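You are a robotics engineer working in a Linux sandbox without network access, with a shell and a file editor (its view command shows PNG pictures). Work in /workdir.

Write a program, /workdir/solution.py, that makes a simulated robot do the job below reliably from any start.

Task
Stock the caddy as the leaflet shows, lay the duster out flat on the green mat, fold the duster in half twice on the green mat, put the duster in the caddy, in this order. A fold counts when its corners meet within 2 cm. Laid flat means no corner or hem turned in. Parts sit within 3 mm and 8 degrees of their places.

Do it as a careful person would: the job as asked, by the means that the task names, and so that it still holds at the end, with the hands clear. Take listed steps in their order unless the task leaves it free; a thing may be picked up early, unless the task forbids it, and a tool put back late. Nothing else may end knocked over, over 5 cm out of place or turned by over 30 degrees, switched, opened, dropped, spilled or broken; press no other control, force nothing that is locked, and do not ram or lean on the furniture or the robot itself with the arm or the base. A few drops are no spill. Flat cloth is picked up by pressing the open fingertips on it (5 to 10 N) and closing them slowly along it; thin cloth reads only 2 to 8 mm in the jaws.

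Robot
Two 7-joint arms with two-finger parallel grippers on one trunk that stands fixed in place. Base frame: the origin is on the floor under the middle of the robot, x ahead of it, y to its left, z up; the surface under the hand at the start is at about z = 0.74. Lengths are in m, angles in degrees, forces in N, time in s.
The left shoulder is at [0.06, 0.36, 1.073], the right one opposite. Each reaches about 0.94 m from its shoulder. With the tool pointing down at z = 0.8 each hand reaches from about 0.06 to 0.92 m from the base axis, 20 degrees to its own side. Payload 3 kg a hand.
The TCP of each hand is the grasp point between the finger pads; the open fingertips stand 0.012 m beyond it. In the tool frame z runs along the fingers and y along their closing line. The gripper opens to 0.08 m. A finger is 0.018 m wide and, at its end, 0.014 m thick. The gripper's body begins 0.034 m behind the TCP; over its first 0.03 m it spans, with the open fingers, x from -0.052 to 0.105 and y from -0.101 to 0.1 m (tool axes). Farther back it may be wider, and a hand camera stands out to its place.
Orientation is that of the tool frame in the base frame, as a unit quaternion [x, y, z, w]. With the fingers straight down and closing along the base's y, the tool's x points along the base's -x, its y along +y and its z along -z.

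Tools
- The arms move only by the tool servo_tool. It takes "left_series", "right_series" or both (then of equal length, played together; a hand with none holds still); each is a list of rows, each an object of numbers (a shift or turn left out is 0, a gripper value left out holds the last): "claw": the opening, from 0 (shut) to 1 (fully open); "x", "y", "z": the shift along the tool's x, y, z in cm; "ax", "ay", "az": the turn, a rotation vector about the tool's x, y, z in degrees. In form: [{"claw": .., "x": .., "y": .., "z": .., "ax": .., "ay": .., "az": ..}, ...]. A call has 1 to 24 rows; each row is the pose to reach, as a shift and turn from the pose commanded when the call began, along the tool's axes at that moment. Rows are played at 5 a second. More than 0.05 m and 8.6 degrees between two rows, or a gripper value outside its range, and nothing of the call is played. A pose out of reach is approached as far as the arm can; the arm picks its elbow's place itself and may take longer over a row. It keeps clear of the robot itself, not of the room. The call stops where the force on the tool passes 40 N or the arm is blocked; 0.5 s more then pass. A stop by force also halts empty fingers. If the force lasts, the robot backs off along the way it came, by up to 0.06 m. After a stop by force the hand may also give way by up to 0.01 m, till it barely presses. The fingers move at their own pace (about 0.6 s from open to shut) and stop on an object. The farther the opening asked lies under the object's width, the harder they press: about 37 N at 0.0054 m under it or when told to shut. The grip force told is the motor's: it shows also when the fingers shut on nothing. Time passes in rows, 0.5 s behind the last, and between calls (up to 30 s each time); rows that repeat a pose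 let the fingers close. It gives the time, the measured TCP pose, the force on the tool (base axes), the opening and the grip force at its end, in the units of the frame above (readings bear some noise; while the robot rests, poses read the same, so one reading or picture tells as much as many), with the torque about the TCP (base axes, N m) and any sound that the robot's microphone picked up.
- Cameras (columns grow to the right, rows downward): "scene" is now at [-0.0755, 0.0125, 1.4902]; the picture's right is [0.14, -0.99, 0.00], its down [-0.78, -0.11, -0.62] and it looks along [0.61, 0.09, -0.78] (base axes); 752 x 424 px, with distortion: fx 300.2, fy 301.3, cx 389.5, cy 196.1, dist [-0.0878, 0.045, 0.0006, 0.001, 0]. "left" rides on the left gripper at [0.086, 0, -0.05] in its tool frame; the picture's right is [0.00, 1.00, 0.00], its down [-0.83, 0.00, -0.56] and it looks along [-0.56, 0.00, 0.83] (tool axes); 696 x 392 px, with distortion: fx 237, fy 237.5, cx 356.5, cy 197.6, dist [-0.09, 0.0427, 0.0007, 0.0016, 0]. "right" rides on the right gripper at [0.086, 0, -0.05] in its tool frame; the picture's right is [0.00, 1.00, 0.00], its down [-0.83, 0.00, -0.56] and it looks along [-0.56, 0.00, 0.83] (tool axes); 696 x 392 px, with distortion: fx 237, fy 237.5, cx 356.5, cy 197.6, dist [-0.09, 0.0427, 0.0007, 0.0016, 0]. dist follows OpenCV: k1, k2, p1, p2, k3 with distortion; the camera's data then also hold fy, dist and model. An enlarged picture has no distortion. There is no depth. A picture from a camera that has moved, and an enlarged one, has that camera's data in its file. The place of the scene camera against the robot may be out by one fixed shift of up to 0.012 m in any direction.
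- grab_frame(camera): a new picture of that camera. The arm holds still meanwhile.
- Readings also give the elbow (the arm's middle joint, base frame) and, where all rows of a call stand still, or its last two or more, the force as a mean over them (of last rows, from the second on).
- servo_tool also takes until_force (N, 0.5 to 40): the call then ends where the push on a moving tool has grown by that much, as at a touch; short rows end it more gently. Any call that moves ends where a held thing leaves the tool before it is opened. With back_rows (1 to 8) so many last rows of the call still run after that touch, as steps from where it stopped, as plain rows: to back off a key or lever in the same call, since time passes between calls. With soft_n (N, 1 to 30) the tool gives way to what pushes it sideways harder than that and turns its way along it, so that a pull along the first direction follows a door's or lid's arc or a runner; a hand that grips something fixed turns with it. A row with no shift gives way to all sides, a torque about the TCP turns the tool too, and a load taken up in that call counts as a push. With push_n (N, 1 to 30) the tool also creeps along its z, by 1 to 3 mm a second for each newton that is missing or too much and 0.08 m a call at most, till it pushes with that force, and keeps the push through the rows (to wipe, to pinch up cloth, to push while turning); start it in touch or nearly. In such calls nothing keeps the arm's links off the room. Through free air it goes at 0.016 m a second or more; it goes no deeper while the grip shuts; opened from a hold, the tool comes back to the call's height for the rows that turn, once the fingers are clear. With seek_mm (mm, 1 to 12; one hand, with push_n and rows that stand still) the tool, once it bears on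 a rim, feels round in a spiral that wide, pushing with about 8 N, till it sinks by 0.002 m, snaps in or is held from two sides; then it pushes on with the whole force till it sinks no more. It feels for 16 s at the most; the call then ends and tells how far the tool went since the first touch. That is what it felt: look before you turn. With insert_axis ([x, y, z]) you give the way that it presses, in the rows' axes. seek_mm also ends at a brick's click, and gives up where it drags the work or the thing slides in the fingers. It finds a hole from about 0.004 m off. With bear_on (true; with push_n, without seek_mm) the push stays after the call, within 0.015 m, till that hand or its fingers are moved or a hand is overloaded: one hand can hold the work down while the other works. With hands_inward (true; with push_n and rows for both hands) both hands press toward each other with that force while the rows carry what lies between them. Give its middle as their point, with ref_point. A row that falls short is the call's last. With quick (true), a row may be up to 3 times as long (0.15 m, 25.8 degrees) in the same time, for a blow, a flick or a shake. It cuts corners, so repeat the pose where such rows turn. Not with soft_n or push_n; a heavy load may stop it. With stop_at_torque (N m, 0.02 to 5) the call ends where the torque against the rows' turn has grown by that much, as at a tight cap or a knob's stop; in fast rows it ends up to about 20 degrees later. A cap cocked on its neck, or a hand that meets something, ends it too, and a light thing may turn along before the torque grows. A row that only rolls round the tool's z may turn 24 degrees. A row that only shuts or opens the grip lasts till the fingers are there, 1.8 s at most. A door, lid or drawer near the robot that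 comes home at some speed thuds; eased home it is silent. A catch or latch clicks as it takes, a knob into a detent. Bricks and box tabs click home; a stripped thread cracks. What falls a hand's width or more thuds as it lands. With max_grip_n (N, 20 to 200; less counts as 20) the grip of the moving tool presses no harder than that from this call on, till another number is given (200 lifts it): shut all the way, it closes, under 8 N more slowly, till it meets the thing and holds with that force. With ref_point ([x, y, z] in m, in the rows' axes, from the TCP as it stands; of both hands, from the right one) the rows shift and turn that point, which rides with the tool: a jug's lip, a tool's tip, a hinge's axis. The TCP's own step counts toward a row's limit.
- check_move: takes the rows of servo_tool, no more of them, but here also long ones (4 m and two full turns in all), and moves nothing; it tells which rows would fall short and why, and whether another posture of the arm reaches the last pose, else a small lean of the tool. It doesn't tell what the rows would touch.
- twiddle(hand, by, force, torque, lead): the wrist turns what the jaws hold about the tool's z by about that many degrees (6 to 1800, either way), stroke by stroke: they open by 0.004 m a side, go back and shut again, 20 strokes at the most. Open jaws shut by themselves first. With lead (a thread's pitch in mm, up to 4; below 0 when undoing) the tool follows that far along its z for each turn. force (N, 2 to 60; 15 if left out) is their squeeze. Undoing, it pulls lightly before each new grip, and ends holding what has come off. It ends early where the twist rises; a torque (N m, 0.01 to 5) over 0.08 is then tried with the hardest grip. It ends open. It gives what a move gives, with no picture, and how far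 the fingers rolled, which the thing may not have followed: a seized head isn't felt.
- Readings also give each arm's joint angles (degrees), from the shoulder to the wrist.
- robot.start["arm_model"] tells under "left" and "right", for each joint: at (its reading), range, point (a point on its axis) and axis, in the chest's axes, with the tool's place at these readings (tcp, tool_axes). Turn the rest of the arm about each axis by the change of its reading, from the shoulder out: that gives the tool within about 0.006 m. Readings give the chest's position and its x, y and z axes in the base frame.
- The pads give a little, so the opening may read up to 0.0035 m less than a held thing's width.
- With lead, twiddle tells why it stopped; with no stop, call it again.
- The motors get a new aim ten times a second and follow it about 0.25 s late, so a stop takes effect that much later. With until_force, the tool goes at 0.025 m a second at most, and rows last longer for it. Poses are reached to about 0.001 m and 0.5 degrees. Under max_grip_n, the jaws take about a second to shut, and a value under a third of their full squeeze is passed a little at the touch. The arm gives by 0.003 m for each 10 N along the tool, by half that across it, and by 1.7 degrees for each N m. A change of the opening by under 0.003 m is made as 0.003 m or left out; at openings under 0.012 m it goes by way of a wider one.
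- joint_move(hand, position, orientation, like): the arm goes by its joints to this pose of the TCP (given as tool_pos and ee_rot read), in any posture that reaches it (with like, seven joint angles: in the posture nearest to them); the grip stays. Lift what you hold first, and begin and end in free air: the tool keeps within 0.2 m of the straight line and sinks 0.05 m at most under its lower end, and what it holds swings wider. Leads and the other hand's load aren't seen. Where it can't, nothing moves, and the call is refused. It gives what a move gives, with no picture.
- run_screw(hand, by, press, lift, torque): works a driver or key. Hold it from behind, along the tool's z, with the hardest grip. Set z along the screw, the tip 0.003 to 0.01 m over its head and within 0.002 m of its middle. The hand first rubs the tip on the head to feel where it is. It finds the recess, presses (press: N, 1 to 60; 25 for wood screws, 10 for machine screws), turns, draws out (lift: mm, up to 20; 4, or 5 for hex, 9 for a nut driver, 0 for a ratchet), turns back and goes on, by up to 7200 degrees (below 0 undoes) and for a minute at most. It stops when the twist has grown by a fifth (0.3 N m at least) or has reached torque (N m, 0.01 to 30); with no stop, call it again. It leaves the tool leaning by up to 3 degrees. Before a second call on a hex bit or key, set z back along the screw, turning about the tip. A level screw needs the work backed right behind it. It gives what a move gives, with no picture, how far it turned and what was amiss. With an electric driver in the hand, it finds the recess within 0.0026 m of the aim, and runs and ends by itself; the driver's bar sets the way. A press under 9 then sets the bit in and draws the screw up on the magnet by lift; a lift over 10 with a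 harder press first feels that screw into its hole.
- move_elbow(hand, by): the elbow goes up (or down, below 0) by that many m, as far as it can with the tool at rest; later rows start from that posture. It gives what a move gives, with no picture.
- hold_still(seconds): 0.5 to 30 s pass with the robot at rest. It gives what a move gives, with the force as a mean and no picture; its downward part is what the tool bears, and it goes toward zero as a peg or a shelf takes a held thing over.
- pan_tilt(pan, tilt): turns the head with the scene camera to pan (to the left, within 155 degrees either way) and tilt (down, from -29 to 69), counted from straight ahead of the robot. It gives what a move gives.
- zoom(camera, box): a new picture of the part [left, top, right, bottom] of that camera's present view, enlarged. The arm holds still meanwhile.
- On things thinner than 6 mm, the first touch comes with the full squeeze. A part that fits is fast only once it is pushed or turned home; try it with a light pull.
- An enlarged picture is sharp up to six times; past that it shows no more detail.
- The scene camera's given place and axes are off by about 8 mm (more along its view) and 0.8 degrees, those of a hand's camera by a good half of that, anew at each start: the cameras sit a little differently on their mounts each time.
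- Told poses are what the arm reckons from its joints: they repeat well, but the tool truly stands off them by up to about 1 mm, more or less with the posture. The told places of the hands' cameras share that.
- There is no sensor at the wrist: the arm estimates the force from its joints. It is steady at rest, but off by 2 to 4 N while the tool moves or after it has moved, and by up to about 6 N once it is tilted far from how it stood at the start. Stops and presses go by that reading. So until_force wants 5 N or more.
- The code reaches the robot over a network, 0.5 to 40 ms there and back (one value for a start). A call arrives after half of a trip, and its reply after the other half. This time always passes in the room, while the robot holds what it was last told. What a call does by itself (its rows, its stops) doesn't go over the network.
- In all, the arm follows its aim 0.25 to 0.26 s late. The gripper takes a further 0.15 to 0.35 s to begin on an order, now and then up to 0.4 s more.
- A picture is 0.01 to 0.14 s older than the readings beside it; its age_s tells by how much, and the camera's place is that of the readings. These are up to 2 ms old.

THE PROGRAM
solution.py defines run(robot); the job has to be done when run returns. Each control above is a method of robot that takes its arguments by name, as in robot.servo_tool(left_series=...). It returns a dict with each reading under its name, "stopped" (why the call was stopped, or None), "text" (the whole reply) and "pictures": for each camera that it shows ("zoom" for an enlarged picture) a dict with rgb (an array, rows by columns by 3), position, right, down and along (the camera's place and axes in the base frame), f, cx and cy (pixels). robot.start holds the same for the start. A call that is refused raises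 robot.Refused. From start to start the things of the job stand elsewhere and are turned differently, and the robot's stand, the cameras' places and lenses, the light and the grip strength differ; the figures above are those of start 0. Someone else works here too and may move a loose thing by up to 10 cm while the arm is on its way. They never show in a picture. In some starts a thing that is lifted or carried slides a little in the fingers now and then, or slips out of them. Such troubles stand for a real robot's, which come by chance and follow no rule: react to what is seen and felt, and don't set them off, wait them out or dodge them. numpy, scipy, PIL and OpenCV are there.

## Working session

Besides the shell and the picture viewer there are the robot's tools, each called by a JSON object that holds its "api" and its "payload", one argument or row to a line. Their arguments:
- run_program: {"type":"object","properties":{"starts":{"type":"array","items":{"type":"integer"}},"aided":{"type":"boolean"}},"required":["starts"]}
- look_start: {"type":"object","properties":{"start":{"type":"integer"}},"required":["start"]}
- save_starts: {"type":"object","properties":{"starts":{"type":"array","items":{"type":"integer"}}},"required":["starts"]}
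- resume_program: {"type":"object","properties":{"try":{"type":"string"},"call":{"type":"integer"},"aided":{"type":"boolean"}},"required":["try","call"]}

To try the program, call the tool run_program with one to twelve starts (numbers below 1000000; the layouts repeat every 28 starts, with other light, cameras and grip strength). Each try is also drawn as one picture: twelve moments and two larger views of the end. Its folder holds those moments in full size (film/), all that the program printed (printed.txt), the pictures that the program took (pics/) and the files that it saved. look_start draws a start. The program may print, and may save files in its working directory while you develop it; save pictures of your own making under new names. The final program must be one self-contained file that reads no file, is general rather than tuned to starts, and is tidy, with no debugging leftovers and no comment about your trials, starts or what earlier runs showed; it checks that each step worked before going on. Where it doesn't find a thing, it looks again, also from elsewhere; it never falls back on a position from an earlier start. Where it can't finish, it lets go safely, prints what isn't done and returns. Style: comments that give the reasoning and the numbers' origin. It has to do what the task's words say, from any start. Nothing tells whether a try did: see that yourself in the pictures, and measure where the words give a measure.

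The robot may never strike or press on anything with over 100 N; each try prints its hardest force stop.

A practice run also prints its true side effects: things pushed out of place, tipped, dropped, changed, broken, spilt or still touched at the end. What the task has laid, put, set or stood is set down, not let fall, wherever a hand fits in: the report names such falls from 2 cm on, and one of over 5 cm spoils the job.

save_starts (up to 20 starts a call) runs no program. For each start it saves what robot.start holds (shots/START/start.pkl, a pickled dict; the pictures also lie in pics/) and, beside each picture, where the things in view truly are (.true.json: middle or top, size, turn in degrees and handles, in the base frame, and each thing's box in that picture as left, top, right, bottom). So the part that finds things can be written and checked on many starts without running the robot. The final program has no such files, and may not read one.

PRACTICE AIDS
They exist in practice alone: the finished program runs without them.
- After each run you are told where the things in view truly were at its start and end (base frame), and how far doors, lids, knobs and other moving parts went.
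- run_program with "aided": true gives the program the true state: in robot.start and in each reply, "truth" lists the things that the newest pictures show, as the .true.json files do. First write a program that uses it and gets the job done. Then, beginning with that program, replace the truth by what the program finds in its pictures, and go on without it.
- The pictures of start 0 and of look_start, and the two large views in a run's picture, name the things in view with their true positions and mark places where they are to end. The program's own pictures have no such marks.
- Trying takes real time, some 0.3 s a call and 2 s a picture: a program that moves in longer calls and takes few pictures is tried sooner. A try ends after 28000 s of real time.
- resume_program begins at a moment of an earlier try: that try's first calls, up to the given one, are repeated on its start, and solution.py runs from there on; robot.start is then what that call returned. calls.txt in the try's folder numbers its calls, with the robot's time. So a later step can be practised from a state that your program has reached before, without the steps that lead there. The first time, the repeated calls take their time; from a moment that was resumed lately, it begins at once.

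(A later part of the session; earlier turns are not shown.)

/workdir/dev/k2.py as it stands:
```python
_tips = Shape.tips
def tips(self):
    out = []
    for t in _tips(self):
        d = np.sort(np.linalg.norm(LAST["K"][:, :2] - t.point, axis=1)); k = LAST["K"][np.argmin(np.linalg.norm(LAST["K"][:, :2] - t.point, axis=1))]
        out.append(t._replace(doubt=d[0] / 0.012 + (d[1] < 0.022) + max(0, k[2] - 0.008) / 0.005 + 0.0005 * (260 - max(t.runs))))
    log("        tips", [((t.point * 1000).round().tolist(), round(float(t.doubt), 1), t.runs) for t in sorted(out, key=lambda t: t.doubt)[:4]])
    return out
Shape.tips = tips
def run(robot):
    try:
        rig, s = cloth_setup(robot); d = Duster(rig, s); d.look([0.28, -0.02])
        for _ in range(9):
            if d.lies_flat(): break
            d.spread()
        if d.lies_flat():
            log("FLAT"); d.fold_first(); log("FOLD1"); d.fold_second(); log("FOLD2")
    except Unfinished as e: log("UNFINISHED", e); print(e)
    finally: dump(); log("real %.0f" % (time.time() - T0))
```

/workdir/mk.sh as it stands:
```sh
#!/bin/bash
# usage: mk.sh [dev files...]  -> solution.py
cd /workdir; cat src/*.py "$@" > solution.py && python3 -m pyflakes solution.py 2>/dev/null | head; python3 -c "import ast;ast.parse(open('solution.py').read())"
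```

```bash
cd /workdir && cat src/40_table.py src/45_caddy.py src/50_parts.py
```

```text
# --------------------------------------------------------------------------------- the table

def mat_in(view):
    """Middle and heading of the mat in a picture of the room, or None."""
    step = 0.004
    grid = level_grid([0.5, 0], [0.55, 0.9], MAT_TOP, step)
    rgb, seen = view.colours(grid)
    green = ndimage.binary_opening(seen & (greenness(rgb) > 0.1 * rgb.sum(-1)), iterations=2)
    for blob in itertools.islice(blobs(green), 3):
        corners = cv2.boxPoints(cv2.minAreaRect(grid[blob][:, :2].astype(np.float32))).astype(float)
        sides = corners[1] - corners[0], corners[2] - corners[1]
        if all(0.28 < length(side) < 0.38 for side in sides) and blob.sum() * step ** 2 > 0.06:
            # Of the mat's four headings, the table's x is the one that points away from the robot.
            middle = corners.mean(0)
            return middle, heading(middle) + wrap(heading(sides[0]) - heading(middle), 90)
    return None


def find_table(rig):
    """Set the table's frame roughly, from the head's camera."""
    found = mat_in(rig.view("scene", rig.robot.start["pictures"]["scene"]))
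    for pan in (0, 30, -30, 60, -60):
        if found:
            break
        for hand in HANDS:
            rig.park(hand)
        rig.call("pan_tilt", pan=pan, tilt=52)
        found = mat_in(rig.look("scene"))
    if not found:
        raise Unfinished("the green mat is nowhere to be seen")
    rig.shift_frame(at(found[0], 0), found[1])
    keep_out(rig)


def keep_out(rig):
    """Behind the table stands the wall, and the benches to either side carry other people's work
    and leaflets; on the right it is an amplifier, low at its near corner. Until the caddy's half of
    the table has been looked at, it counts as full up to the height of the tallest part."""
    rig.solids.update({"wall": block([0.47, 0.6], [-1.5, 1.5], 1.5),
                       "chassis": block([0.106, 0.47], [-1.5, -0.225], 0.05),
                       "valves": block([0.09, 0.47], [-1.5, -0.29], 0.16),
                       "transformer": block([0.18, 0.47], [-1.5, -0.23], 0.13),
                       "right leaflet": block([0.29, 0.47], [-1.5, -0.2], 0.275),
                       "left bench": block([-0.2, 0.47], [0.56, 1.5], 0.05),
                       "left leaflet": block([0.25, 0.47], [0.56, 1.5], 0.275),
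                       "leaflet": block([0.185, 0.47], [0.05, 0.53], 0.275),
                       "unseen": block([-0.2, 0.47], [0.18, 0.56], 0.1)})


def mat_edges(view, reach):
    """Points of the mat's outline that show in the view, each with its side's outward normal."""
    normals = np.repeat([[1.0, 0, 0], [0, 1, 0], [-1, 0, 0], [0, -1, 0]], 20, 0)
    along = np.cross(UP, normals) * np.tile(np.linspace(-0.92, 0.92, 20), 4)[:, None]
    points = (normals + along) * at(MAT_HALF, 0) + MAT_TOP * UP
    offsets = edge_offsets(view, points, normals, reach, greenness, 20)
    found = np.isfinite(offsets)
    return (points + normals * offsets[:, None])[found], normals[found]


def fit_mount(views, mount, reach, move_mat):
    """The camera's shift and turn, and the mat's, that best line up the mat's edges in all views."""
    sights = []
    for view in views:
        points, normals = mat_edges(view, reach)
        sights.append((view, (points - view.position) @ view.axes, normals))
    # Expected errors: the camera's as told; the mat's as left by the head's camera.
    spread = np.r_[[0.005] * 3, [0.01] * 3, [0.02, 0.02, 2.0] if move_mat else [3e-4, 3e-4, 0.05]]

    def misses(x):
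        out = []
        for view, rays, normals in sights:
            origin = view.position + view.axes @ x[:3] - at(x[6:8], 0)
            rays = rays @ (view.axes @ Rotation.from_rotvec(x[3:6]).as_matrix()).T
            points = (origin + rays * ((MAT_TOP - origin[2]) / rays[:, 2:])) @ spin(x[8])
            out.append((points * normals).sum(1) - np.abs(normals[:, :2]) @ MAT_HALF)
        return np.concatenate(out)

    x = least_squares(lambda x: np.r_[soften(misses(x) / (reach / 6)), (x + np.r_[mount, 0, 0, 0]) / spread],
                      np.zeros(9), x_scale=spread).x
    return x, np.abs(misses(x))


def calibrate(rig, hand, move_mat):
    """Find how a hand's camera really sits, from views of the mat with the wrist rolled widely.

    The told place is out by some 5 mm, which is more than the play of the parts in their holes."""
    for far in (0.36, 0.32, 0.40):
        # Far views tell the camera's turn; near ones, of one corner from both sides, tell its shift.
        tours = [[vantage([0, -0.06, 0], far, side - roll, 0), vantage(corner, 0.18, side - roll, 0), vantage([0, 0, 0], far, side, 15),
                  vantage(corner, 0.18, side + roll, 0), vantage([0, 0.12, 0], far, side + roll, 0)]
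                 for side in range(0, 360, 20) for roll in (-75, 75) for corner in ([-0.13, -0.14, 0], [0.13, 0.14, 0], [-0.13, 0.14, 0])]
        cost, q = rig.weigh(hand, tours)
        best = np.argmin(cost + rig.effort(hand, q[:, 0]))
        views = []
        for pose, posture in zip(tours[best], q[best]):
            rig.travel(hand, pose, posture, opening=FULL_OPENING)
            views.append(rig.look(hand))
        for reach in (0.04, 0.015, 0.006, 0.005):
            x, misses = fit_mount(views, rig.mounts[hand], reach, move_mat)
            rig.mounts[hand] = rig.mounts[hand] + x[:6]
            if move_mat:
                rig.shift_frame(at(x[6:8], 0), x[8])
            views = [rig.view(hand, view.picture) for view in views]
        if len(misses) > 110 and np.median(misses) < 0.001:
            # The table is lighter than the mat by these factors, whatever the camera's colour cast.
            rgb, seen = views[2].colours(level_grid([0, 0], MAT_HALF, MAT_TOP, 0.01))
            rig.greys[hand] = np.median(rgb[seen & (greenness(rgb) > 20)], 0) * [1.75, 1.27, 1.56]
            return [rig.view(hand, view.picture) for view in views]
    raise Unfinished("the %s camera can't be lined up with the mat" % hand)


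# ------------------------------------------------------------------------ caddy and leaflet

class Caddy:
    """Where the caddy stands. Its own x runs from the tray to the row of holes."""

    TRAY_MIDDLE, TRAY_HALF = np.array([-0.025, 0.0]), np.array([0.097, 0.099])

    def __init__(self, middle, turn):
        self.middle, self.turn = np.array(middle, float), turn

    def place(self, local, z):
        local = np.asarray(local)
        xy = self.middle + local @ spin(self.turn)[:2, :2].T
        return np.concatenate([xy, np.full(local.shape[:-1] + (1,), z)], -1)

    def hole(self, part):
        return self.place([HOLE_ROW, part.hole], RIM)

    def solids(self):
        """The rack with the holes, and the tray's three other walls."""
        pieces = {"rack": ([HOLE_ROW, 0], [0.028, CADDY_HALF[1]]), "near wall": ([0.003 - CADDY_HALF[0], 0], [0.003, CADDY_HALF[1]]),
                  "left wall": ([0, CADDY_HALF[1] - 0.003], [CADDY_HALF[0], 0.003]),
                  "right wall": ([0, 0.003 - CADDY_HALF[1]], [CADDY_HALF[0], 0.003])}
        return {name: Solid(self.place(middle, RIM / 2), at(half, RIM / 2), spin(self.turn)) for name, (middle, half) in pieces.items()}

    def local(self, points):
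        return (np.asarray(points)[..., :2] - self.middle) @ spin(self.turn)[:2, :2]

    def in_tray(self, points, margin=0.0):
        return (np.abs(self.local(points) - self.TRAY_MIDDLE) < self.TRAY_HALF - margin).all(-1)

    def walls(self, points, margin=0.0):
        """Which of the places are on the wood round the tray."""
        return (np.abs(self.local(points)) < CADDY_HALF + margin).all(-1) & ~self.in_tray(points, margin)

    def floor(self, points):
        """The height at which a thing would rest at each of these places."""
        on_mat = (np.abs(np.asarray(points)[..., :2]) < MAT_HALF).all(-1)
        return np.select([self.in_tray(points), self.walls(points), on_mat], [FELT, RIM, MAT_TOP], 0.0)

    @classmethod
    def pattern(cls, local):
        """1 where the top of the caddy is wood, 0 in the tray, in the holes and around it."""
        wood = (np.abs(local) < CADDY_HALF).all(-1) & ~(np.abs(local - cls.TRAY_MIDDLE) < cls.TRAY_HALF).all(-1)
        for part in PARTS:
            wood &= np.linalg.norm(local - [HOLE_ROW, part.hole], axis=-1) > girth(part) + PLAY
        return wood.astype(np.float32)


def woodness(rgb):
    """High on the caddy's lit top; low in its holes, on felt, table and mat."""
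    return np.clip(rgb[..., 0] - np.maximum(rgb[..., 2], 0.8 * rgb[..., 1]), 0, 45)


def caddy_in(views):
    """The caddy's rough place, by matching the pattern of its top; None if it isn't in view."""
    step = 0.003
    grid = level_grid([0.03, 0.25], [0.33, 0.42], RIM, step)
    total, count = np.zeros((2,) + grid.shape[:2], np.float32)
    for view in views:
        rgb, seen = view.colours(grid)
        total += np.minimum(woodness(rgb) / 20, 1) * seen
        count += seen
    image = total / np.maximum(count, 1)
    local = level_grid([0, 0], 0.15, 0, step)[..., :2]
    best = 0.45, None
    for turn in np.arange(-40, 41, 2.0):
        pattern = Caddy.pattern(local @ spin(turn)[:2, :2])
        match = cv2.matchTemplate(image, pattern, cv2.TM_CCOEFF) / (pattern.var() * pattern.size)
        i, j = np.unravel_index(np.argmax(match), match.shape)
        if match[i, j] > best[0]:
            best = match[i, j], Caddy(grid[i + len(local) // 2, j + len(local) // 2, :2], turn)
    return best[1]


def refine_caddy(caddy, view, empty, hidden=None):
    """The caddy's exact place from the rims of its empty holes and the edges of the rack round
    them; None if these aren't where `caddy` has them. `hidden` tells which points are covered."""
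    local, outward = [], []
    for part in empty:
        half = girth(part) + PLAY
        for angle in np.arange(0, 360, 15.0):
            out, edge = way(angle), way(angle) * half
            if part.square:
                out = way(90 * round(angle / 90))
                edge = out * half + leftward(out) * wrap(angle, 90) / 60 * half
            local.append([HOLE_ROW, part.hole] + edge)
            outward.append(-out)
    for s in np.linspace(-1, 1, 15):
        local += [[CADDY_HALF[0], 0.095 * s], [0.072, 0.085 * s], [0.1 + 0.02 * s, -CADDY_HALF[1]]]
        outward += [[1, 0], [-1, 0], [0, -1]]
    local, outward = np.array(local), np.array(outward, float)
    for reach in (0.005, 0.003, 0.002):
        points, normals = caddy.place(local, RIM), np.c_[outward, np.zeros(len(local))] @ spin(caddy.turn).T
        offsets = edge_offsets(view, points, normals, reach, woodness, 10, run=0.0008)
        free = view.pixels(points)[1] & (True if hidden is None else ~hidden(points))
        found = np.isfinite(offsets) & free
        if found.sum() < max(20, 0.3 * free.sum()):
            return None
        arms = points[found, :2] - caddy.middle
        slopes = np.c_[normals[found, :2], np.radians(arms[:, 0] * normals[found, 1] - arms[:, 1] * normals[found, 0])]
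        fit = least_squares(lambda x: np.r_[soften((slopes @ x - offsets[found]) / (reach / 6)), x / [0.005, 0.005, 1]],
                            np.zeros(3), x_scale=[0.001, 0.001, 0.3])
        caddy = Caddy(caddy.middle + fit.x[:2], caddy.turn + fit.x[2])
    return caddy if np.median(np.abs(slopes @ fit.x - offsets[found])) < 0.0005 else None


def locate_caddy(rig, hand, views, empty):
    """Find the caddy in these views (or new ones), and measure it from close above its holes."""
    for target, distance in (([0.02, 0.33, 0], 0.38), ([0.02, 0.2, 0], 0.42), ([0.05, 0.36, 0], 0.42)):
        caddy = caddy_in(views) if views else None
        if caddy:
            view = look_from(rig, [hand], caddy.place([HOLE_ROW, 0], RIM), 0.24)
            caddy = refine_caddy(caddy, view, empty)
        if caddy:
            return caddy
        views = [look_from(rig, [hand], target, distance)]
    raise Unfinished("the caddy can't be found")


def leaflet_in(views):
    """The leaflet's board as a solid, from the line where its white foot meets the table.

    The board is 0.42 wide and 0.265 high, and leans back by 20 degrees. None if no such line shows."""
    def whiteness(points):
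        total, count = np.zeros((2,) + points.shape[:-1])
        for view in views:
            rgb, seen = view.colours(points)
            total += np.clip(rgb.min(-1) / view.grey.min() - 1, 0, 0.25) * seen
            count += seen
        return total / np.maximum(count, 1)

    slope = np.array([math.tan(math.radians(20)), 0, 1])
    x, turn, y = np.meshgrid(np.arange(0.15, 0.38, 0.002), np.arange(-12, 13.0), np.linspace(-0.16, 0.16, 25), indexing="ij")
    foot = np.stack([x - y * np.tan(np.radians(turn)), 0.29 + y, 0 * x], -1)
    step = (whiteness(foot + 0.006 * slope + [0.001, 0, 0]) - whiteness(foot - [0.004, 0, 0])).mean(-1)
    i, j = np.unravel_index(np.argmax(step), step.shape)
    if step[i, j] < 0.06:
        return None
    axes = spin(turn[i, j, 0]) @ spin(20, [0, 1, 0])
    return Solid([x[i, j, 0], 0.29, 0] + axes @ [0.03, 0, 0.142], [0.03, 0.24, 0.145], axes)


# ------------------------------------------------------------------------- seeing the parts

class Placed:
    """A part somewhere: the middle of its foot, its axes (the third runs from foot to top), and
    how deep it stands in a hole."""

    def __init__(self, part, foot, axes=np.eye(3), sunk=0.0):
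        self.part, self.foot, self.axes, self.sunk = part, np.array(foot, float), axes, sunk
        self.score = 0.0

    def point(self, height):
        return self.foot + height * self.axes[:, 2]

    def moved(self, old, new):
        """The part once the tool that holds it has gone from the old pose to the new."""
        turn = new[1] @ old[1].T
        return Placed(self.part, new[0] + turn @ (self.foot - old[0]), turn @ self.axes)

    def upright(self):
        return self.axes[2, 2] > 0.9

    def solids(self):
        """Body and cap, each drawn out over the shoulder between them."""
        ends = [0] + [low for low, *_ in self.part.sections[1:]] + [stature(self.part)]
        return {(self.part.name, i): Solid(self.point((low + high) / 2), [half, half, (high - low) / 2], self.axes, not self.part.square)
                for i, (low, high, (_, _, half, _)) in enumerate(zip(ends, ends[1:], self.part.sections))}

    def hull(self, margin=0.0):
        """Rings of points round the part."""
        return self.foot + np.array([at(way(angle) * (girth(self.part) + margin), z) for angle in range(0, 360, 45)
                                     for z in np.linspace(-margin, stature(self.part) + margin, 5)]) @ self.axes.T

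    def covers(self, view, points, margin=0.003):
        """Which of the points show within the part's outline in this view."""
        outline = cv2.convexHull(view.pixels(self.hull(margin))[0].astype(np.float32))
        return np.array([cv2.pointPolygonTest(outline, tuple(uv), False) >= 0 for uv in view.pixels(points)[0]])


def outline(part, eye, square):
    """The part's outline from `eye`, in its own frame: points, the ways out, and the colours inside."""
    normals = np.array([at(way(angle), 0) for angle in range(0, 360, 3)])
    points, outward, colours = [], [], []
    for low, high, half, colour in part.sections:
        ring = normals * half
        if square:
            # A superellipse is close to this square with its rounded edges.
            ring = ring / (np.abs(normals) ** 9).sum(1, keepdims=True) ** (1 / 9)
        tangents = np.roll(ring, -1, 0) - np.roll(ring, 1, 0)
        facing = (np.cross(tangents, UP) * (eye - ring))[:, :2].sum(1) > 0
        edges = [(ring[i] + z * UP, UP, normals[i]) for i in np.flatnonzero(facing != np.roll(facing, 1))
                 for z in np.linspace(low + 0.003, high - 0.003, max(3, round((high - low) / 0.005)))]
        for z, end in [(low, -1)] + [(high, 1)] * (high == stature(part)):
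            # An end that faces the eye shows its far rim against the background, else its near rim.
            rim = np.flatnonzero(facing != ((eye[2] - z) * end > 0))
            bevel = (0.0008 if square else 0.0003) * (z == 0 or end > 0)
            edges += [(ring[i] + z * UP - bevel * (normals[i] + end * UP), tangents[i], normals[i] + end * UP)
                      for i in rim if i % 4 == 0]
        for point, tangent, out in edges:
            across = unit(np.cross(tangent, point - eye))
            points.append(point)
            outward.append(across * np.sign(across @ out))
            colours.append(colour)
    return np.array(points), np.array(outward), colours


def difference(a, b):
    """How much two sets of shades differ. A change of hue counts double."""
    light = (b - a).mean(-1)
    return np.hypot(light, 2 * np.linalg.norm(b - a - light[..., None], axis=-1))


def contrast(a, b):
    """From 0 to 1; a half for shades that differ by a quarter."""
    return 1 - 0.25 / (difference(a, b) + 0.25)


def part_scores(part, view, feet, axis):
    """How well the part would fit the view with its foot at each of these places; NaN if unseen.

    Its colours have to show on its front and on its upper end, and have to end at its outline."""
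    axis = np.broadcast_to(axis, feet.shape)
    toward = view.position - feet
    toward = toward - (toward * axis).sum(-1, keepdims=True) * axis
    toward /= np.linalg.norm(toward, axis=1, keepdims=True) + 1e-9
    axes = np.stack([toward, np.cross(axis, toward), axis], 1)
    upright = axis[0, 2] > 0.9
    points, outward, colours = outline(part, np.array([0.17, 0, 0.3] if upright else [0.3, 0, 0.03]), False)
    terms, seen = [], []

    def sample(local, image):
        values, shown = view.colours(feet[:, None] + np.asarray(local) @ axes, image)
        seen.append(shown.all(1))
        return values

    for low, high, half, colour in part.sections:
        # Near the foot and towards their sides, the glossy parts take on the grey of the table.
        front = [at(half * way(angle), z) for angle in (-35, 0, 35) for z in np.linspace(max(low, 0.015), high, 6)[1:-1]]
        mine = np.flatnonzero([c == colour for c in colours])[::2]
        inside, outside = (sample(points[mine] + step * outward[mine], view.shades) for step in (-0.0025, 0.003))
        terms += [sample(front, view.likeness(colour)).mean(1), contrast(inside, outside).mean(1) / 0.75,
                  1 - 0.8 * sample(points[mine] + 0.003 * outward[mine], view.likeness(colour)).mean(1) * (colour != WHITE)]
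    if upright:
        # The upper end may catch the light or lie in the hand's shadow.
        top = [at(0.6 * half * way(angle), high) for angle in range(0, 360, 60)]
        terms.append(0.1 + 0.9 * np.max([sample(top, view.likeness(shade)) for shade in part.top], 0).mean(1))
    return np.where(np.all(seen, 0), np.prod(terms, 0) ** (2 / len(terms)), np.nan)


def agreed(scores):
    """One score from those of several views. A part may be half hidden in one, so the best counts
    double; a place that only one view shows counts less, since a picture of the part may be there."""
    count = np.isfinite(scores).sum(0)
    scores = np.nan_to_num(scores)
    return (scores.sum(0) + 0.5 * scores.max(0)) / (np.maximum(count, min(1.5, len(scores))) + 0.5)


def edges_of(placed, view):
    """The part's outline in this view: points from its foot and the ways out, in the table's axes."""
    points, outward, _ = outline(placed.part, (view.position - placed.foot) @ placed.axes, placed.part.square)
    points, outward = points @ placed.axes.T, outward @ placed.axes.T
    shown = view.pixels(placed.foot + points)[1] & (points @ placed.axes[:, 2] >= placed.sunk - 0.001)
    return points[shown], outward[shown]


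def shifted(placed, move):
    """The part after a shift and a turn (a rotation vector) about its foot."""
    return Placed(placed.part, placed.foot + move[:3], Rotation.from_rotvec(move[3:]).as_matrix() @ placed.axes, placed.sunk)


def fit_part(placed, views, freedoms, reaches=(0.003, 0.002, 0.0015, 0.001, 0.001)):
    """Draw the part's outline onto the nearest edges in the views.

    Each freedom is a move of the size that is to be expected. The score tells the share of the
    outline that has found an edge."""
    freedoms, gone = np.array(freedoms, float), np.zeros(len(freedoms))
    for reach in reaches:
        slopes, offsets, weights = [], [], []
        for view in views:
            points, outward = edges_of(placed, view)
            steps = np.linspace(-reach, reach, 41)
            blur = max(reach / 5, 1.2 * length(placed.foot - view.position) / view.focal[0])
            inside, outside = (view.colours(placed.foot + points[:, None] + outward[:, None] * (steps + side)[:, None], view.shades)[0]
                               for side in (-blur, blur))
            strength = difference(inside, outside)
            best = np.argmax(strength * (1 - 0.5 * (steps / reach) ** 2), 1)
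            slopes.append(np.c_[outward, np.cross(points, outward)] @ freedoms.T)
            offsets.append(steps[best])
            weights.append(np.clip(strength[np.arange(len(best)), best] / 0.15 - 0.3, 0, 1))
        slopes, offsets, weights = map(np.concatenate, (slopes, offsets, weights))
        if len(offsets) < 20:
            return shifted(placed, np.zeros(6))
        x = least_squares(lambda x: np.r_[0.5 * weights * soften((slopes @ x - offsets) / (reach / 4)), gone + x], 0 * gone).x
        placed, gone = shifted(placed, x @ freedoms), gone + x
    placed.score = np.mean(weights * (np.abs(slopes @ x - offsets) < 0.0005))
    return placed


def settle(placed, views):
    """The exact place of a part at rest, and for the square one its turn."""
    if placed.upright():
        freedoms = np.diag([0.005, 0.005, 0.0005, 0, 0, 0.3])[[0, 1, 2, 5] if placed.part.square else [0, 1, 2]]
        starts = [Placed(placed.part, placed.foot, spin(turn), placed.sunk) for turn in range(0, 90, 18 if placed.part.square else 90)]
        return max((fit_part(start, views, freedoms) for start in starts), key=lambda fitted: fitted.score)
    # A fallen part may rest with one end on something.
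    across = np.cross(UP, placed.axes[:, 2])
    freedoms = np.r_[np.diag([0.005, 0.005, 0.002, 0, 0, 0.15])[[0, 1, 2, 5]], [np.r_[0, 0, 0, 0.06 * across]]]
    return fit_part(placed, views, freedoms, (0.005, 0.004, 0.003, 0.002, 0.0015, 0.001, 0.001))


def lying(direction):
    """The axes of a part that lies with its top towards this heading."""
    return spin(direction) @ spin(90, [0, 1, 0])


def find_part(part, views, caddy, centre, half, others, fallen=False):
    """The best place for the part, upright or fallen, within `half` of the centre and off the others.

    The likeliest places by colour are each fitted to the edges. The score is the product of both
    measures: over 0.35 for the part itself, and under 0.25 for other things."""
    spots = level_grid(centre, half, 0, 0.003).reshape(-1, 3)
    spots[:, 2] = caddy.floor(spots)

    def showing(points, colours):
        likely = np.max([np.prod(view.colours(points, view.likeness(colour)), 0) for view in views for colour in colours], 0)
        return likely >= min(0.3, likely.max())

    if fallen:
        # Look for the section that stands out more from the table.
        low, high, _, colour = max(part.sections, key=lambda section: difference(np.log(section[3]), 0))
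        spots = spots + girth(part) * UP
        spots = spots[showing(spots + girth(part) * 0.7 * UP, [colour])]
        spots = spots[::1 + len(spots) // 2500]
        turns = np.array([lying(direction) for direction in range(0, 360, 12)])
        feet = (spots[:, None] - turns[:, :, 2] * (low + high) / 2).reshape(-1, 3)
        axes = np.tile(turns, (len(spots), 1, 1))
    else:
        holes = np.array([at(caddy.hole(host), FELT) for host in PARTS if girth(host) >= girth(part)])
        feet = np.r_[spots, holes[(np.abs(holes[:, :2] - centre[:2]) <= half).all(1)]]
        feet = feet[showing(feet + stature(part) * UP, part.top)]
        axes = np.tile(np.eye(3), (len(feet), 1, 1))
    scores = agreed(np.array([part_scores(part, view, feet, axes[:, :, 2]) for view in views]))
    for solid in (solid for placed in others for solid in placed.solids().values()):
        scores *= solid.distance(feet + axes[:, :, 2] * stature(part) / 2) > girth(part) / 2
    found = []
    while len(found) < 4 and (not found or scores.max() > 0.2):
        i = np.argmax(scores)
        placed = settle(Placed(part, feet[i], axes[i], 0 if fallen else caddy.floor(feet[i]) - feet[i, 2]), views)
        placed.score *= scores[i]
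        found.append(placed)
        scores[np.linalg.norm(feet - feet[i], axis=1) < 0.015] = 0
    return max(found, key=lambda placed: placed.score)


def find_in_hand(expected, view, R, doubt):
    """Where the part is between the fingers, if known to about `doubt`. The pads keep it in their
    plane, but it may have slid along them or swung round the closing line, the tool's y."""
    pivot = expected.point(expected.part.grip)
    swing, rock = (np.r_[np.cross(axis, expected.foot - pivot), axis] for axis in (R[:, 1], R[:, 0]))
    down, forward = np.r_[-expected.axes[:, 2], 0, 0, 0], np.r_[np.cross(R[:, 1], expected.axes[:, 2]), 0, 0, 0]
    small = [np.r_[doubt * R[:, 1], 0, 0, 0], doubt * forward, 0.005 * rock]
    best = fit_part(expected, [view], small + [0.0003 * down, 0.006 * swing], np.array([3, 2, 1.5, 1, 1]) * min(doubt / 2, 0.001))
    to_beat = best.score + 0.1
    if to_beat < 0.92:
        for slide, angle in itertools.product((0, 0.004, 0.008, 0.013, -0.004), (0, -5, 5, -11, 11, -18, 18)):
            turn = spin(angle, R[:, 1])
            start = Placed(expected.part, pivot + turn @ (expected.foot + slide * down[:3] - pivot), turn @ expected.axes)
            fitted = fit_part(start, [view], small + [0.003 * down, 0.06 * swing])
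            if fitted.score > to_beat:
                best, to_beat = fitted, fitted.score
    return best
```

```bash
cd /workdir && cat src/55_stock.py; cat dev/s4.py; ./mk.sh dev/dbg.py dev/k0.py dev/k2.py
```

```text
# ------------------------------------------------------------------------ stocking the caddy

class Stocking:
    """Puts the parts in their holes one after the other, and keeps track of where they all are."""

    FIELD = np.array([0.04, 0.37]), np.array([0.24, 0.19])   # middle and half size of the caddy's part of the table
    SURE = 0.3                                               # the least score of find_part that is believed
    CARRY = 0.1                                              # m/s: slow enough for a part that slips to land on its foot

    def __init__(self, rig, hand):
        self.rig, self.hand = rig, hand
        self.caddy, self.places, self.seated, self.views = None, {}, [], []

    def run(self):
        self.survey()
        for _ in range(30):
            if not self.empty():
                return
            part = self.empty()[0]
            if part.name not in self.places:
                self.search(part)
            placed = self.approach(self.places[part.name])
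            if placed is None:
                done = False
            elif not placed.upright():
                done = self.stand_up(placed)
            elif placed.sunk > 0.01 and length(placed.foot[:2] - self.caddy.hole(part)[:2]) < 0.004:
                done = self.check_seat(part)
            else:
                done = self.take(placed) and self.insert(part) and self.check_seat(part)
            if not done:
                self.survey()
        raise Unfinished("the %s won't go into its hole" % self.empty()[0].name)

    # What is where.

    def empty(self):
        return [part for part in PARTS if part not in self.seated]

    def note(self, placed):
        self.places[placed.part.name] = placed
        self.rig.solids.update(placed.solids())

    def forget(self, part):
        self.places.pop(part.name, None)
        for i in range(len(part.sections)):
            self.rig.solids.pop((part.name, i), None)

    def others(self, part):
        return [placed for placed in self.places.values() if placed.part != part]

    def set_caddy(self, caddy):
        self.caddy = caddy
        self.rig.solids.update(caddy.solids())
        for part in self.seated:
            self.note(Placed(part, at(caddy.hole(part), FELT), spin(caddy.turn), RIM - FELT))

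    def look_over(self, middle, half):
        """Wide and enlarged views of a field from three sides, since parts hide each other."""
        wide, enlarged = [], []
        corners = [at(middle + half * [x, y], z) for x in (-1, 1) for y in (-1, 1) for z in (0, 0.09)]
        for side in (-90, 180, 90):
            wide.append(look_from(self.rig, [self.hand], at(middle, 0.02), 0.42, side + np.arange(-30, 31, 15), (0, 10), FULL_OPENING))
            enlarged.append(self.rig.zoom(wide[-1], corners))
        return wide, enlarged

    def best_place(self, part, views, middle, half):
        """Upright if it is plainly seen so; else upright or fallen, whichever fits better."""
        placed = find_part(part, views, self.caddy, middle, half, self.others(part))
        if placed.score < 0.6:
            fallen = find_part(part, views, self.caddy, middle, half, self.others(part), fallen=True)
            placed = fallen if fallen.score > 1.15 * placed.score else placed
        return placed if placed.score > self.SURE else None

    def survey(self):
        rig = self.rig
        wide, self.views = self.look_over(self.FIELD[0], self.FIELD[1] - 0.03)
        rig.solids["leaflet"] = leaflet_in(wide) or rig.solids["leaflet"]
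        self.set_caddy(locate_caddy(rig, self.hand, wide, self.empty()))
        for part in self.empty():
            self.forget(part)
        for part in self.empty():
            placed = self.best_place(part, self.views, *self.FIELD)
            if placed:
                self.note(placed)
        rig.solids.pop("unseen", None)

    def search(self, part):
        """Look for a part that the survey has missed: again, and then wherever it may have rolled."""
        for middle in ([-0.08, 0.4], [0.16, 0.38], [0, 0.02], [0, 0.62], [0.28, 0.05]):
            middle, half = np.array(middle), np.array([0.2, 0.18])
            self.views = self.look_over(middle, half - 0.03)[1]
            placed = self.best_place(part, self.views, middle, half)
            if placed:
                return self.note(placed)
        raise Unfinished("the %s can't be found" % part.name)

    # Taking a part.

    @staticmethod
    def gape(part, room=0.007):
        return 2 * (girth(part) + room)

    def plan(self, placed):
        """The tool's axes for taking an upright part and for putting it in, with a posture for each."""
        rig, part, best = self.rig, placed.part, None
        own = [(part.name, i) for i in range(len(part.sections))]
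        grip, seat = placed.point(part.grip), at(self.caddy.hole(part), FELT + part.grip)
        takes = heading(placed.axes[:, 0]) + np.arange(0, 360, 90 if part.square else 15)
        # The camera goes on the side of the empty holes, from where it sees into the hole.
        puts = self.caddy.turn + np.arange(-180, 1, 90 if part.square else 15)
        for lean in (0, -10, 10, -18, 18):
            take, q_take = rig.weigh(self.hand, [[(grip + rise * UP, downward(side, lean)) for rise in (0.07, 0.015, 0)] for side in takes],
                                     self.gape(part), own + list(self.caddy.solids()))
            put, q_put = rig.weigh(self.hand, [[(seat + rise * UP, downward(side, lean)) for rise in (0.05, 0.015, 0)] for side in puts],
                                   self.gape(part, 0.004), own + list(self.caddy.solids()))
            cost = take[:, None] + put + 0.2 * np.abs(q_take[:, None, 0, 6] - q_put[:, 0, 6]) + 0.04 * abs(lean)
            cost += 20 * ((take[:, None] > 10) + (put > 10))
            i, j = np.unravel_index(np.argmin(cost), cost.shape)
            if best is None or cost[i, j] < best[0]:
                best = cost[i, j], (downward(takes[i], lean), q_take[i, 0]), (downward(puts[j], lean), q_put[j, 0])
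        return best[1:]

    def approach(self, placed):
        """Measure the part from just above it. It may have been moved meanwhile, and so may its
        neighbours; then the hand goes on to where it is now. None if it isn't to be seen there."""
        rig, part = self.rig, placed.part
        for _ in range(4):
            if placed.upright():
                (R, posture), _ = self.grips = self.plan(placed)
                rig.travel(self.hand, (placed.point(stature(part)) - 0.05 * R[:, 2], R), posture, opening=self.gape(part))
                view = rig.look(self.hand)
            else:
                view = look_from(rig, [self.hand], placed.point(stature(part) / 2), 0.2, opening=FULL_OPENING)
            seen = self.best_place(part, [rig.zoom(view, placed.hull(0.02))], placed.point(stature(part) / 2)[:2], np.full(2, 0.03))
            if seen is None or seen.score < 0.45 or seen.upright() != placed.upright():
                seen = self.best_place(part, [view], placed.foot[:2], np.full(2, 0.12))
            if seen is None:
                return None
            self.note(seen)
            settled = length(seen.foot - placed.foot) < 0.008 and seen.upright() == placed.upright()
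            for neighbour in self.empty()[1:]:
                near = find_part(neighbour, [view], self.caddy, seen.foot[:2], np.full(2, 0.07), self.others(neighbour))
                known = self.places.get(neighbour.name)
                if near.score > 0.55 and (known is None or length(near.foot - known.foot) > 0.012):
                    self.note(near)
                    settled = False
            placed = seen
            if settled:
                return placed
        return None

    def holds(self, part):
        """The pads give by up to 3.5 mm, and the thinnest place that is gripped is a cap."""
        return 2 * part.sections[-1][2] - 0.0045 < self.rig.opening(self.hand) < 2 * girth(part) + 0.003

    def grasp(self, placed, pose):
        """Close the fingers on the part at this pose, lift it clear of the caddy and keep hold of it."""
        rig, hand, part = self.rig, self.hand, placed.part
        above = at(pose[0], max(pose[0][2] + 0.03, placed.hull()[:, 2].max() + TIP + 0.012))
        if rig.glide({hand: [(above, pose[1])]}, 0.15, self.gape(part)) or rig.glide({hand: [pose]}, 0.025, ease=1, until_force=12):
            return self.let_go(part)
        rig.set_opening([hand], 0, 6)
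        if not self.holds(part):
            return self.let_go(part)
        self.forget(part)
        p, R = rig.pose(hand)
        # The fingers centre the part between them.
        self.held = Placed(part, placed.foot + R[:, 1] * (R[:, 1] @ (p - placed.foot)), placed.axes).moved((p, R), (np.zeros(3), np.eye(3)))
        rig.loads[hand] = self.held.hull()
        rig.glide({hand: [(p + (max(placed.sunk, 0) + 0.03) * UP, R)]}, self.CARRY)
        return self.holds(part) or self.let_go(part)

    def take(self, placed):
        R = self.grips[0][0]
        if placed.part.square:
            R = spin(wrap(heading(placed.axes[:, 0]) - heading(R[:, 0]), 90)) @ R
        return self.grasp(placed, (placed.point(placed.part.grip), R))

    def let_go(self, part, room=0.004):
        """Open a little, so as not to touch the neighbours, and rise. Always False."""
        rig, hand = self.rig, self.hand
        rig.set_opening([hand], max(self.gape(part, room), rig.opening(hand)), 5)
        rig.loads[hand] = np.zeros((0, 3))
        p, R = rig.pose(hand)
        rig.glide({hand: [(at(p, max(p[2] + 0.02, 0.14)), R)]}, 0.15)
        return False

    # Putting it in.

    def in_hand(self):
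        return self.held.moved((np.zeros(3), np.eye(3)), self.rig.pose(self.hand))

    def tool_for(self, foot):
        """The tool's pose at which the held part stands upright with its foot there."""
        held, (p, R) = self.in_hand(), self.rig.pose(self.hand)
        turn = Rotation.align_vectors([UP], [held.axes[:, 2]])[0].as_matrix()
        if held.part.square:
            turn = spin(wrap(self.caddy.turn - heading(turn @ held.axes[:, 0]), 90)) @ turn
        return foot + turn @ (p - held.foot), turn @ R

    def measure(self, part, doubt):
        """Find the held part and its hole in one picture, so that the camera's errors cancel."""
        rig, hand = self.rig, self.hand
        expected, hole = self.in_hand(), self.caddy.hole(part)
        wide = rig.look(hand)
        view = rig.zoom(wide, np.r_[expected.hull(0.01), hole + 0.04 * level_grid([0, 0], 1, 0, 1).reshape(-1, 3)])
        opening, view.opening = view.opening, FULL_OPENING   # the part hides the fingers, not they the part
        held = find_in_hand(expected, view, rig.pose(hand)[1], doubt)
        self.held = held.moved(rig.pose(hand), (np.zeros(3), np.eye(3)))
        rig.loads[hand], view.opening = self.held.hull(), opening
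        caddy = refine_caddy(self.caddy, view, self.empty(), lambda points: held.covers(view, points))
        if caddy:
            self.set_caddy(caddy)
        return caddy is not None

    def insert(self, part):
        rig, hand = self.rig, self.hand
        for _ in range(3):
            R, posture = self.grips[1]
            rig.travel(hand, (self.caddy.hole(part) + 0.022 * UP - R @ self.held.foot, R), posture, speed=self.CARRY)
            if not self.holds(part):
                return self.let_go(part)
            if self.measure(part, 0.002):
                break
            # The caddy isn't where it stood: find it again, and plan anew for that place.
            self.set_caddy(locate_caddy(rig, hand, [], self.empty()))
            self.grips = self.grips[0], self.replan(part)
        # Errors lie mostly along the camera's line of sight, so later tries are staggered that way.
        for k, nudge in enumerate((0, 0, 0.0012, -0.0012, 0.0024, -0.0024)):
            rig.glide({hand: [self.tool_for(self.caddy.hole(part) + 0.007 * UP)]}, 0.05)
            if not self.holds(part):
                return self.let_go(part)
            self.measure(part, 0.001)
            foot = self.caddy.hole(part) + nudge * at(unit(rig.pose(hand)[1][:2, 0]), 0)
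            rig.glide({hand: [self.tool_for(foot + 0.003 * UP)]}, 0.05, ease=1, rest=1)
            rig.glide({hand: [self.tool_for(at(foot, FELT - 0.003))]}, 0.012, ease=1, until_force=6)
            if not self.holds(part):
                return self.let_go(part)
            depth = RIM - self.in_hand().foot[2]
            if depth > 0.019:
                self.let_go(part)
                return True
            if depth < 0.005:
                # It stands on the rim, which tells how high its foot is in the hand.
                self.held.foot += rig.pose(hand)[1].T @ (0.7 * depth * UP)
            p, R = rig.pose(hand)
            rig.glide({hand: [(p + (depth + 0.004) * UP, R)]}, 0.05)
        self.put_down(part)
        return False

    def replan(self, part):
        """The tool's axes and posture for putting the held part into its hole, at the lean it has."""
        lean = math.degrees(math.asin(self.held.axes[0, 2]))
        turns = [downward(side, lean) for side in self.caddy.turn + np.arange(-180, 1, 90 if part.square else 15)]
        seat = at(self.caddy.hole(part), FELT + part.grip)
        cost, q = self.rig.weigh(self.hand, [[(seat + rise * UP, R) for rise in (0.05, 0)] for R in turns], self.gape(part, 0.004),
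                                 list(self.caddy.solids()))
        return turns[np.argmin(cost)], q[np.argmin(cost), 0]

    def check_seat(self, part):
        """See that the part stands in its hole, all the way down."""
        rig = self.rig
        expected = Placed(part, at(self.caddy.hole(part), FELT), spin(self.caddy.turn), RIM - FELT)
        view = rig.zoom(rig.look(self.hand), expected.hull(0.01))
        fitted = fit_part(expected, [view], np.diag([0.002, 0.002, 0.002, 0, 0, 0])[:3])
        if fitted.score < 0.5 or length(fitted.foot - expected.foot) > 0.005:
            return False
        self.seated.append(part)
        self.set_caddy(self.caddy)
        return True

    # A part that has fallen over or is held badly is stood on the mat, and taken anew from there.

    def put_down(self, part):
        rig, hand = self.rig, self.hand
        foot = np.array([-0.05, 0.08, MAT_TOP])
        p, R = self.tool_for(foot)
        rig.travel(hand, (p + 0.03 * UP, R), speed=self.CARRY)
        self.set_on_foot(part, foot)

    def set_on_foot(self, part, foot):
        """Lower the held part till it touches, open, and draw the fingers back along themselves."""
        rig, hand = self.rig, self.hand
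        if not self.holds(part):
            return self.let_go(part)
        rig.glide({hand: [self.tool_for(foot + 0.012 * UP)]}, 0.05)
        rig.glide({hand: [self.tool_for(foot - 0.008 * UP)]}, 0.012, ease=1, until_force=5)
        self.note(Placed(part, at(self.in_hand().foot, foot[2]), spin(heading(rig.pose(hand)[1][:, 1]))))
        rig.set_opening([hand], self.gape(part, 0.015), 5)
        rig.loads[hand] = np.zeros((0, 3))
        p, R = rig.pose(hand)
        back = p - 0.05 * R[:, 2]
        rig.glide({hand: [(back, R), (at(back, 0.18), R), (at(back, 0.2), downward(heading(R[:, 1]) + 90))]}, 0.15)
        return True

    def stand_up(self, placed):
        """Take a fallen part from above with the camera at its top end, and tip the hand up by a
        quarter turn, till it points nearly level and the part is upright."""
        rig, hand, part = self.rig, self.hand, placed.part
        own = [(part.name, i) for i in range(len(part.sections))]
        side, floor = heading(placed.axes[:, 2]), placed.foot[2] - girth(part)
        options = [(height, lean) for height in (0.8, 0.65, 0.95) for lean in (-15, -22, -8)]
        poses = []
        for height, lean in options:
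            p, R = placed.point(height * part.sections[0][1]), downward(side, lean)
            poses.append((at(p, max(p[2], floor + 0.0165)), R))
        cost, q = rig.weigh(hand, [[(p + 0.06 * UP, R), (p, R)] for p, R in poses], self.gape(part, 0.005), own)
        best = np.argmin(cost + 0.2 * np.arange(len(cost)))
        (height, lean), pose = options[best], poses[best]
        rig.travel(hand, (pose[0] + 0.06 * UP, pose[1]), q[best, 0], opening=self.gape(part))
        if not self.grasp(placed, pose):
            return False
        spots = list(itertools.product((-0.09, 0, 0.09), (0.08, -0.02), range(0, 360, 20)))
        paths = [[(np.array([x, y, 0.13]), downward(side, lean + turn)) for turn in (0, 30, 60, 90)]
                 + [(np.array([x, y, MAT_TOP + height * part.sections[0][1]]), downward(side, lean + 90))] for x, y, side in spots]
        cost, q = rig.weigh(hand, paths, self.gape(part, 0.015))
        arm = rig.arms[hand]
        cost += 300 * np.maximum(0, 0.015 - (arm.balls(q[:, -1])[:, 8:, 2] - arm.RADII[8:]).min(1))
        best = np.argmin(cost + rig.effort(hand, q[:, 0]))
        rig.travel(hand, paths[best][0], q[best, 0], speed=self.CARRY)
        if self.holds(part):
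            rig.glide({hand: paths[best][1:-1]}, self.CARRY)
        return self.set_on_foot(part, at(spots[best], MAT_TOP))
TRUTH = {}
NAMES = [p.name for p in PARTS]
_c2 = Rig.call
def call2(self, name, **k):
    r = _c2(self, name, **k)
    for t in r.get("truth") or []:
        if t["name"] in NAMES + ["duster"]: TRUTH[t["name"]] = t
        if t["name"] == "caddy" and "top" in t: TRUTH["caddy"] = t
    return r
Rig.call = call2
def tinfo(rig, placed):
    t = TRUTH.get(placed.part.name)
    return "" if t is None else "err %s tilt %s" % (((placed.point(stature(placed.part) / 2) - T(rig, t["centre"])) * 1000).round(1), t.get("tilt"))
def show(r, rig): return "%s score %.2f up %s %s" % ((r.foot * 1000).round(), r.score, r.upright(), tinfo(rig, r)) if isinstance(r, Placed) else r
def traced(name):
    f = getattr(Stocking, name)
    def g(self, *a, **k):
        rig = self.rig; who = getattr(a[0], "part", a[0]).name if a and name != "look_over" else ""
        if name != "best_place": rig.tag = name + " " + who
        r = f(self, *a, **k); extra = ""
        if name == "measure":
            h = self.in_hand(); p = rig.pose(self.hand)[0]; t = TRUTH.get(who); c = TRUTH.get("caddy")
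            extra = "foot-hole %s tilt %.1f grip %.1f %s" % (((h.foot - self.caddy.hole(h.part)) * 1000).round(1), np.degrees(np.arccos(min(1, h.axes[2, 2]))), 1000 * (p[2] - h.foot[2] - h.part.grip), tinfo(rig, h))
        log("%6.1f" % rig.last["t"], name, who, "->", show(r, rig), extra); return r
    setattr(Stocking, name, g)
for n in "survey search best_place approach grasp measure insert check_seat stand_up put_down".split(): traced(n)
_fih = find_in_hand
def find_in_hand(e, v, R, d):
    r = _fih(e, v, R, d); log("        in hand score %.2f moved" % r.score, ((r.foot - e.foot) * 1000).round(1), "turned %.1f" % angle_between(r.axes, e.axes)); return r
def prepare(rig, robot):
    for t in robot.start.get("truth") or []:
        if t["name"] in NAMES: TRUTH[t["name"]] = t
    find_table(rig)
    hand = min(HANDS, key=lambda h: length(rig.arms[h].shoulder[:2] - [0.05, 0.33]))
    rig.park(other(hand))
    calibrate(rig, hand, True); log("fine", rig.origin, heading(rig.axes[:, 0]), rig.mounts[hand], thing(rig, "green mat"))
    return hand
def run(robot):
    rig = Rig(robot)
    try:
        s = Stocking(rig, prepare(rig, robot)); s.run()
    except Unfinished as e: log("UNFINISHED", e); print(e)
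    finally:
        dump(); log("real %.0f" % (time.time() - T0))
```

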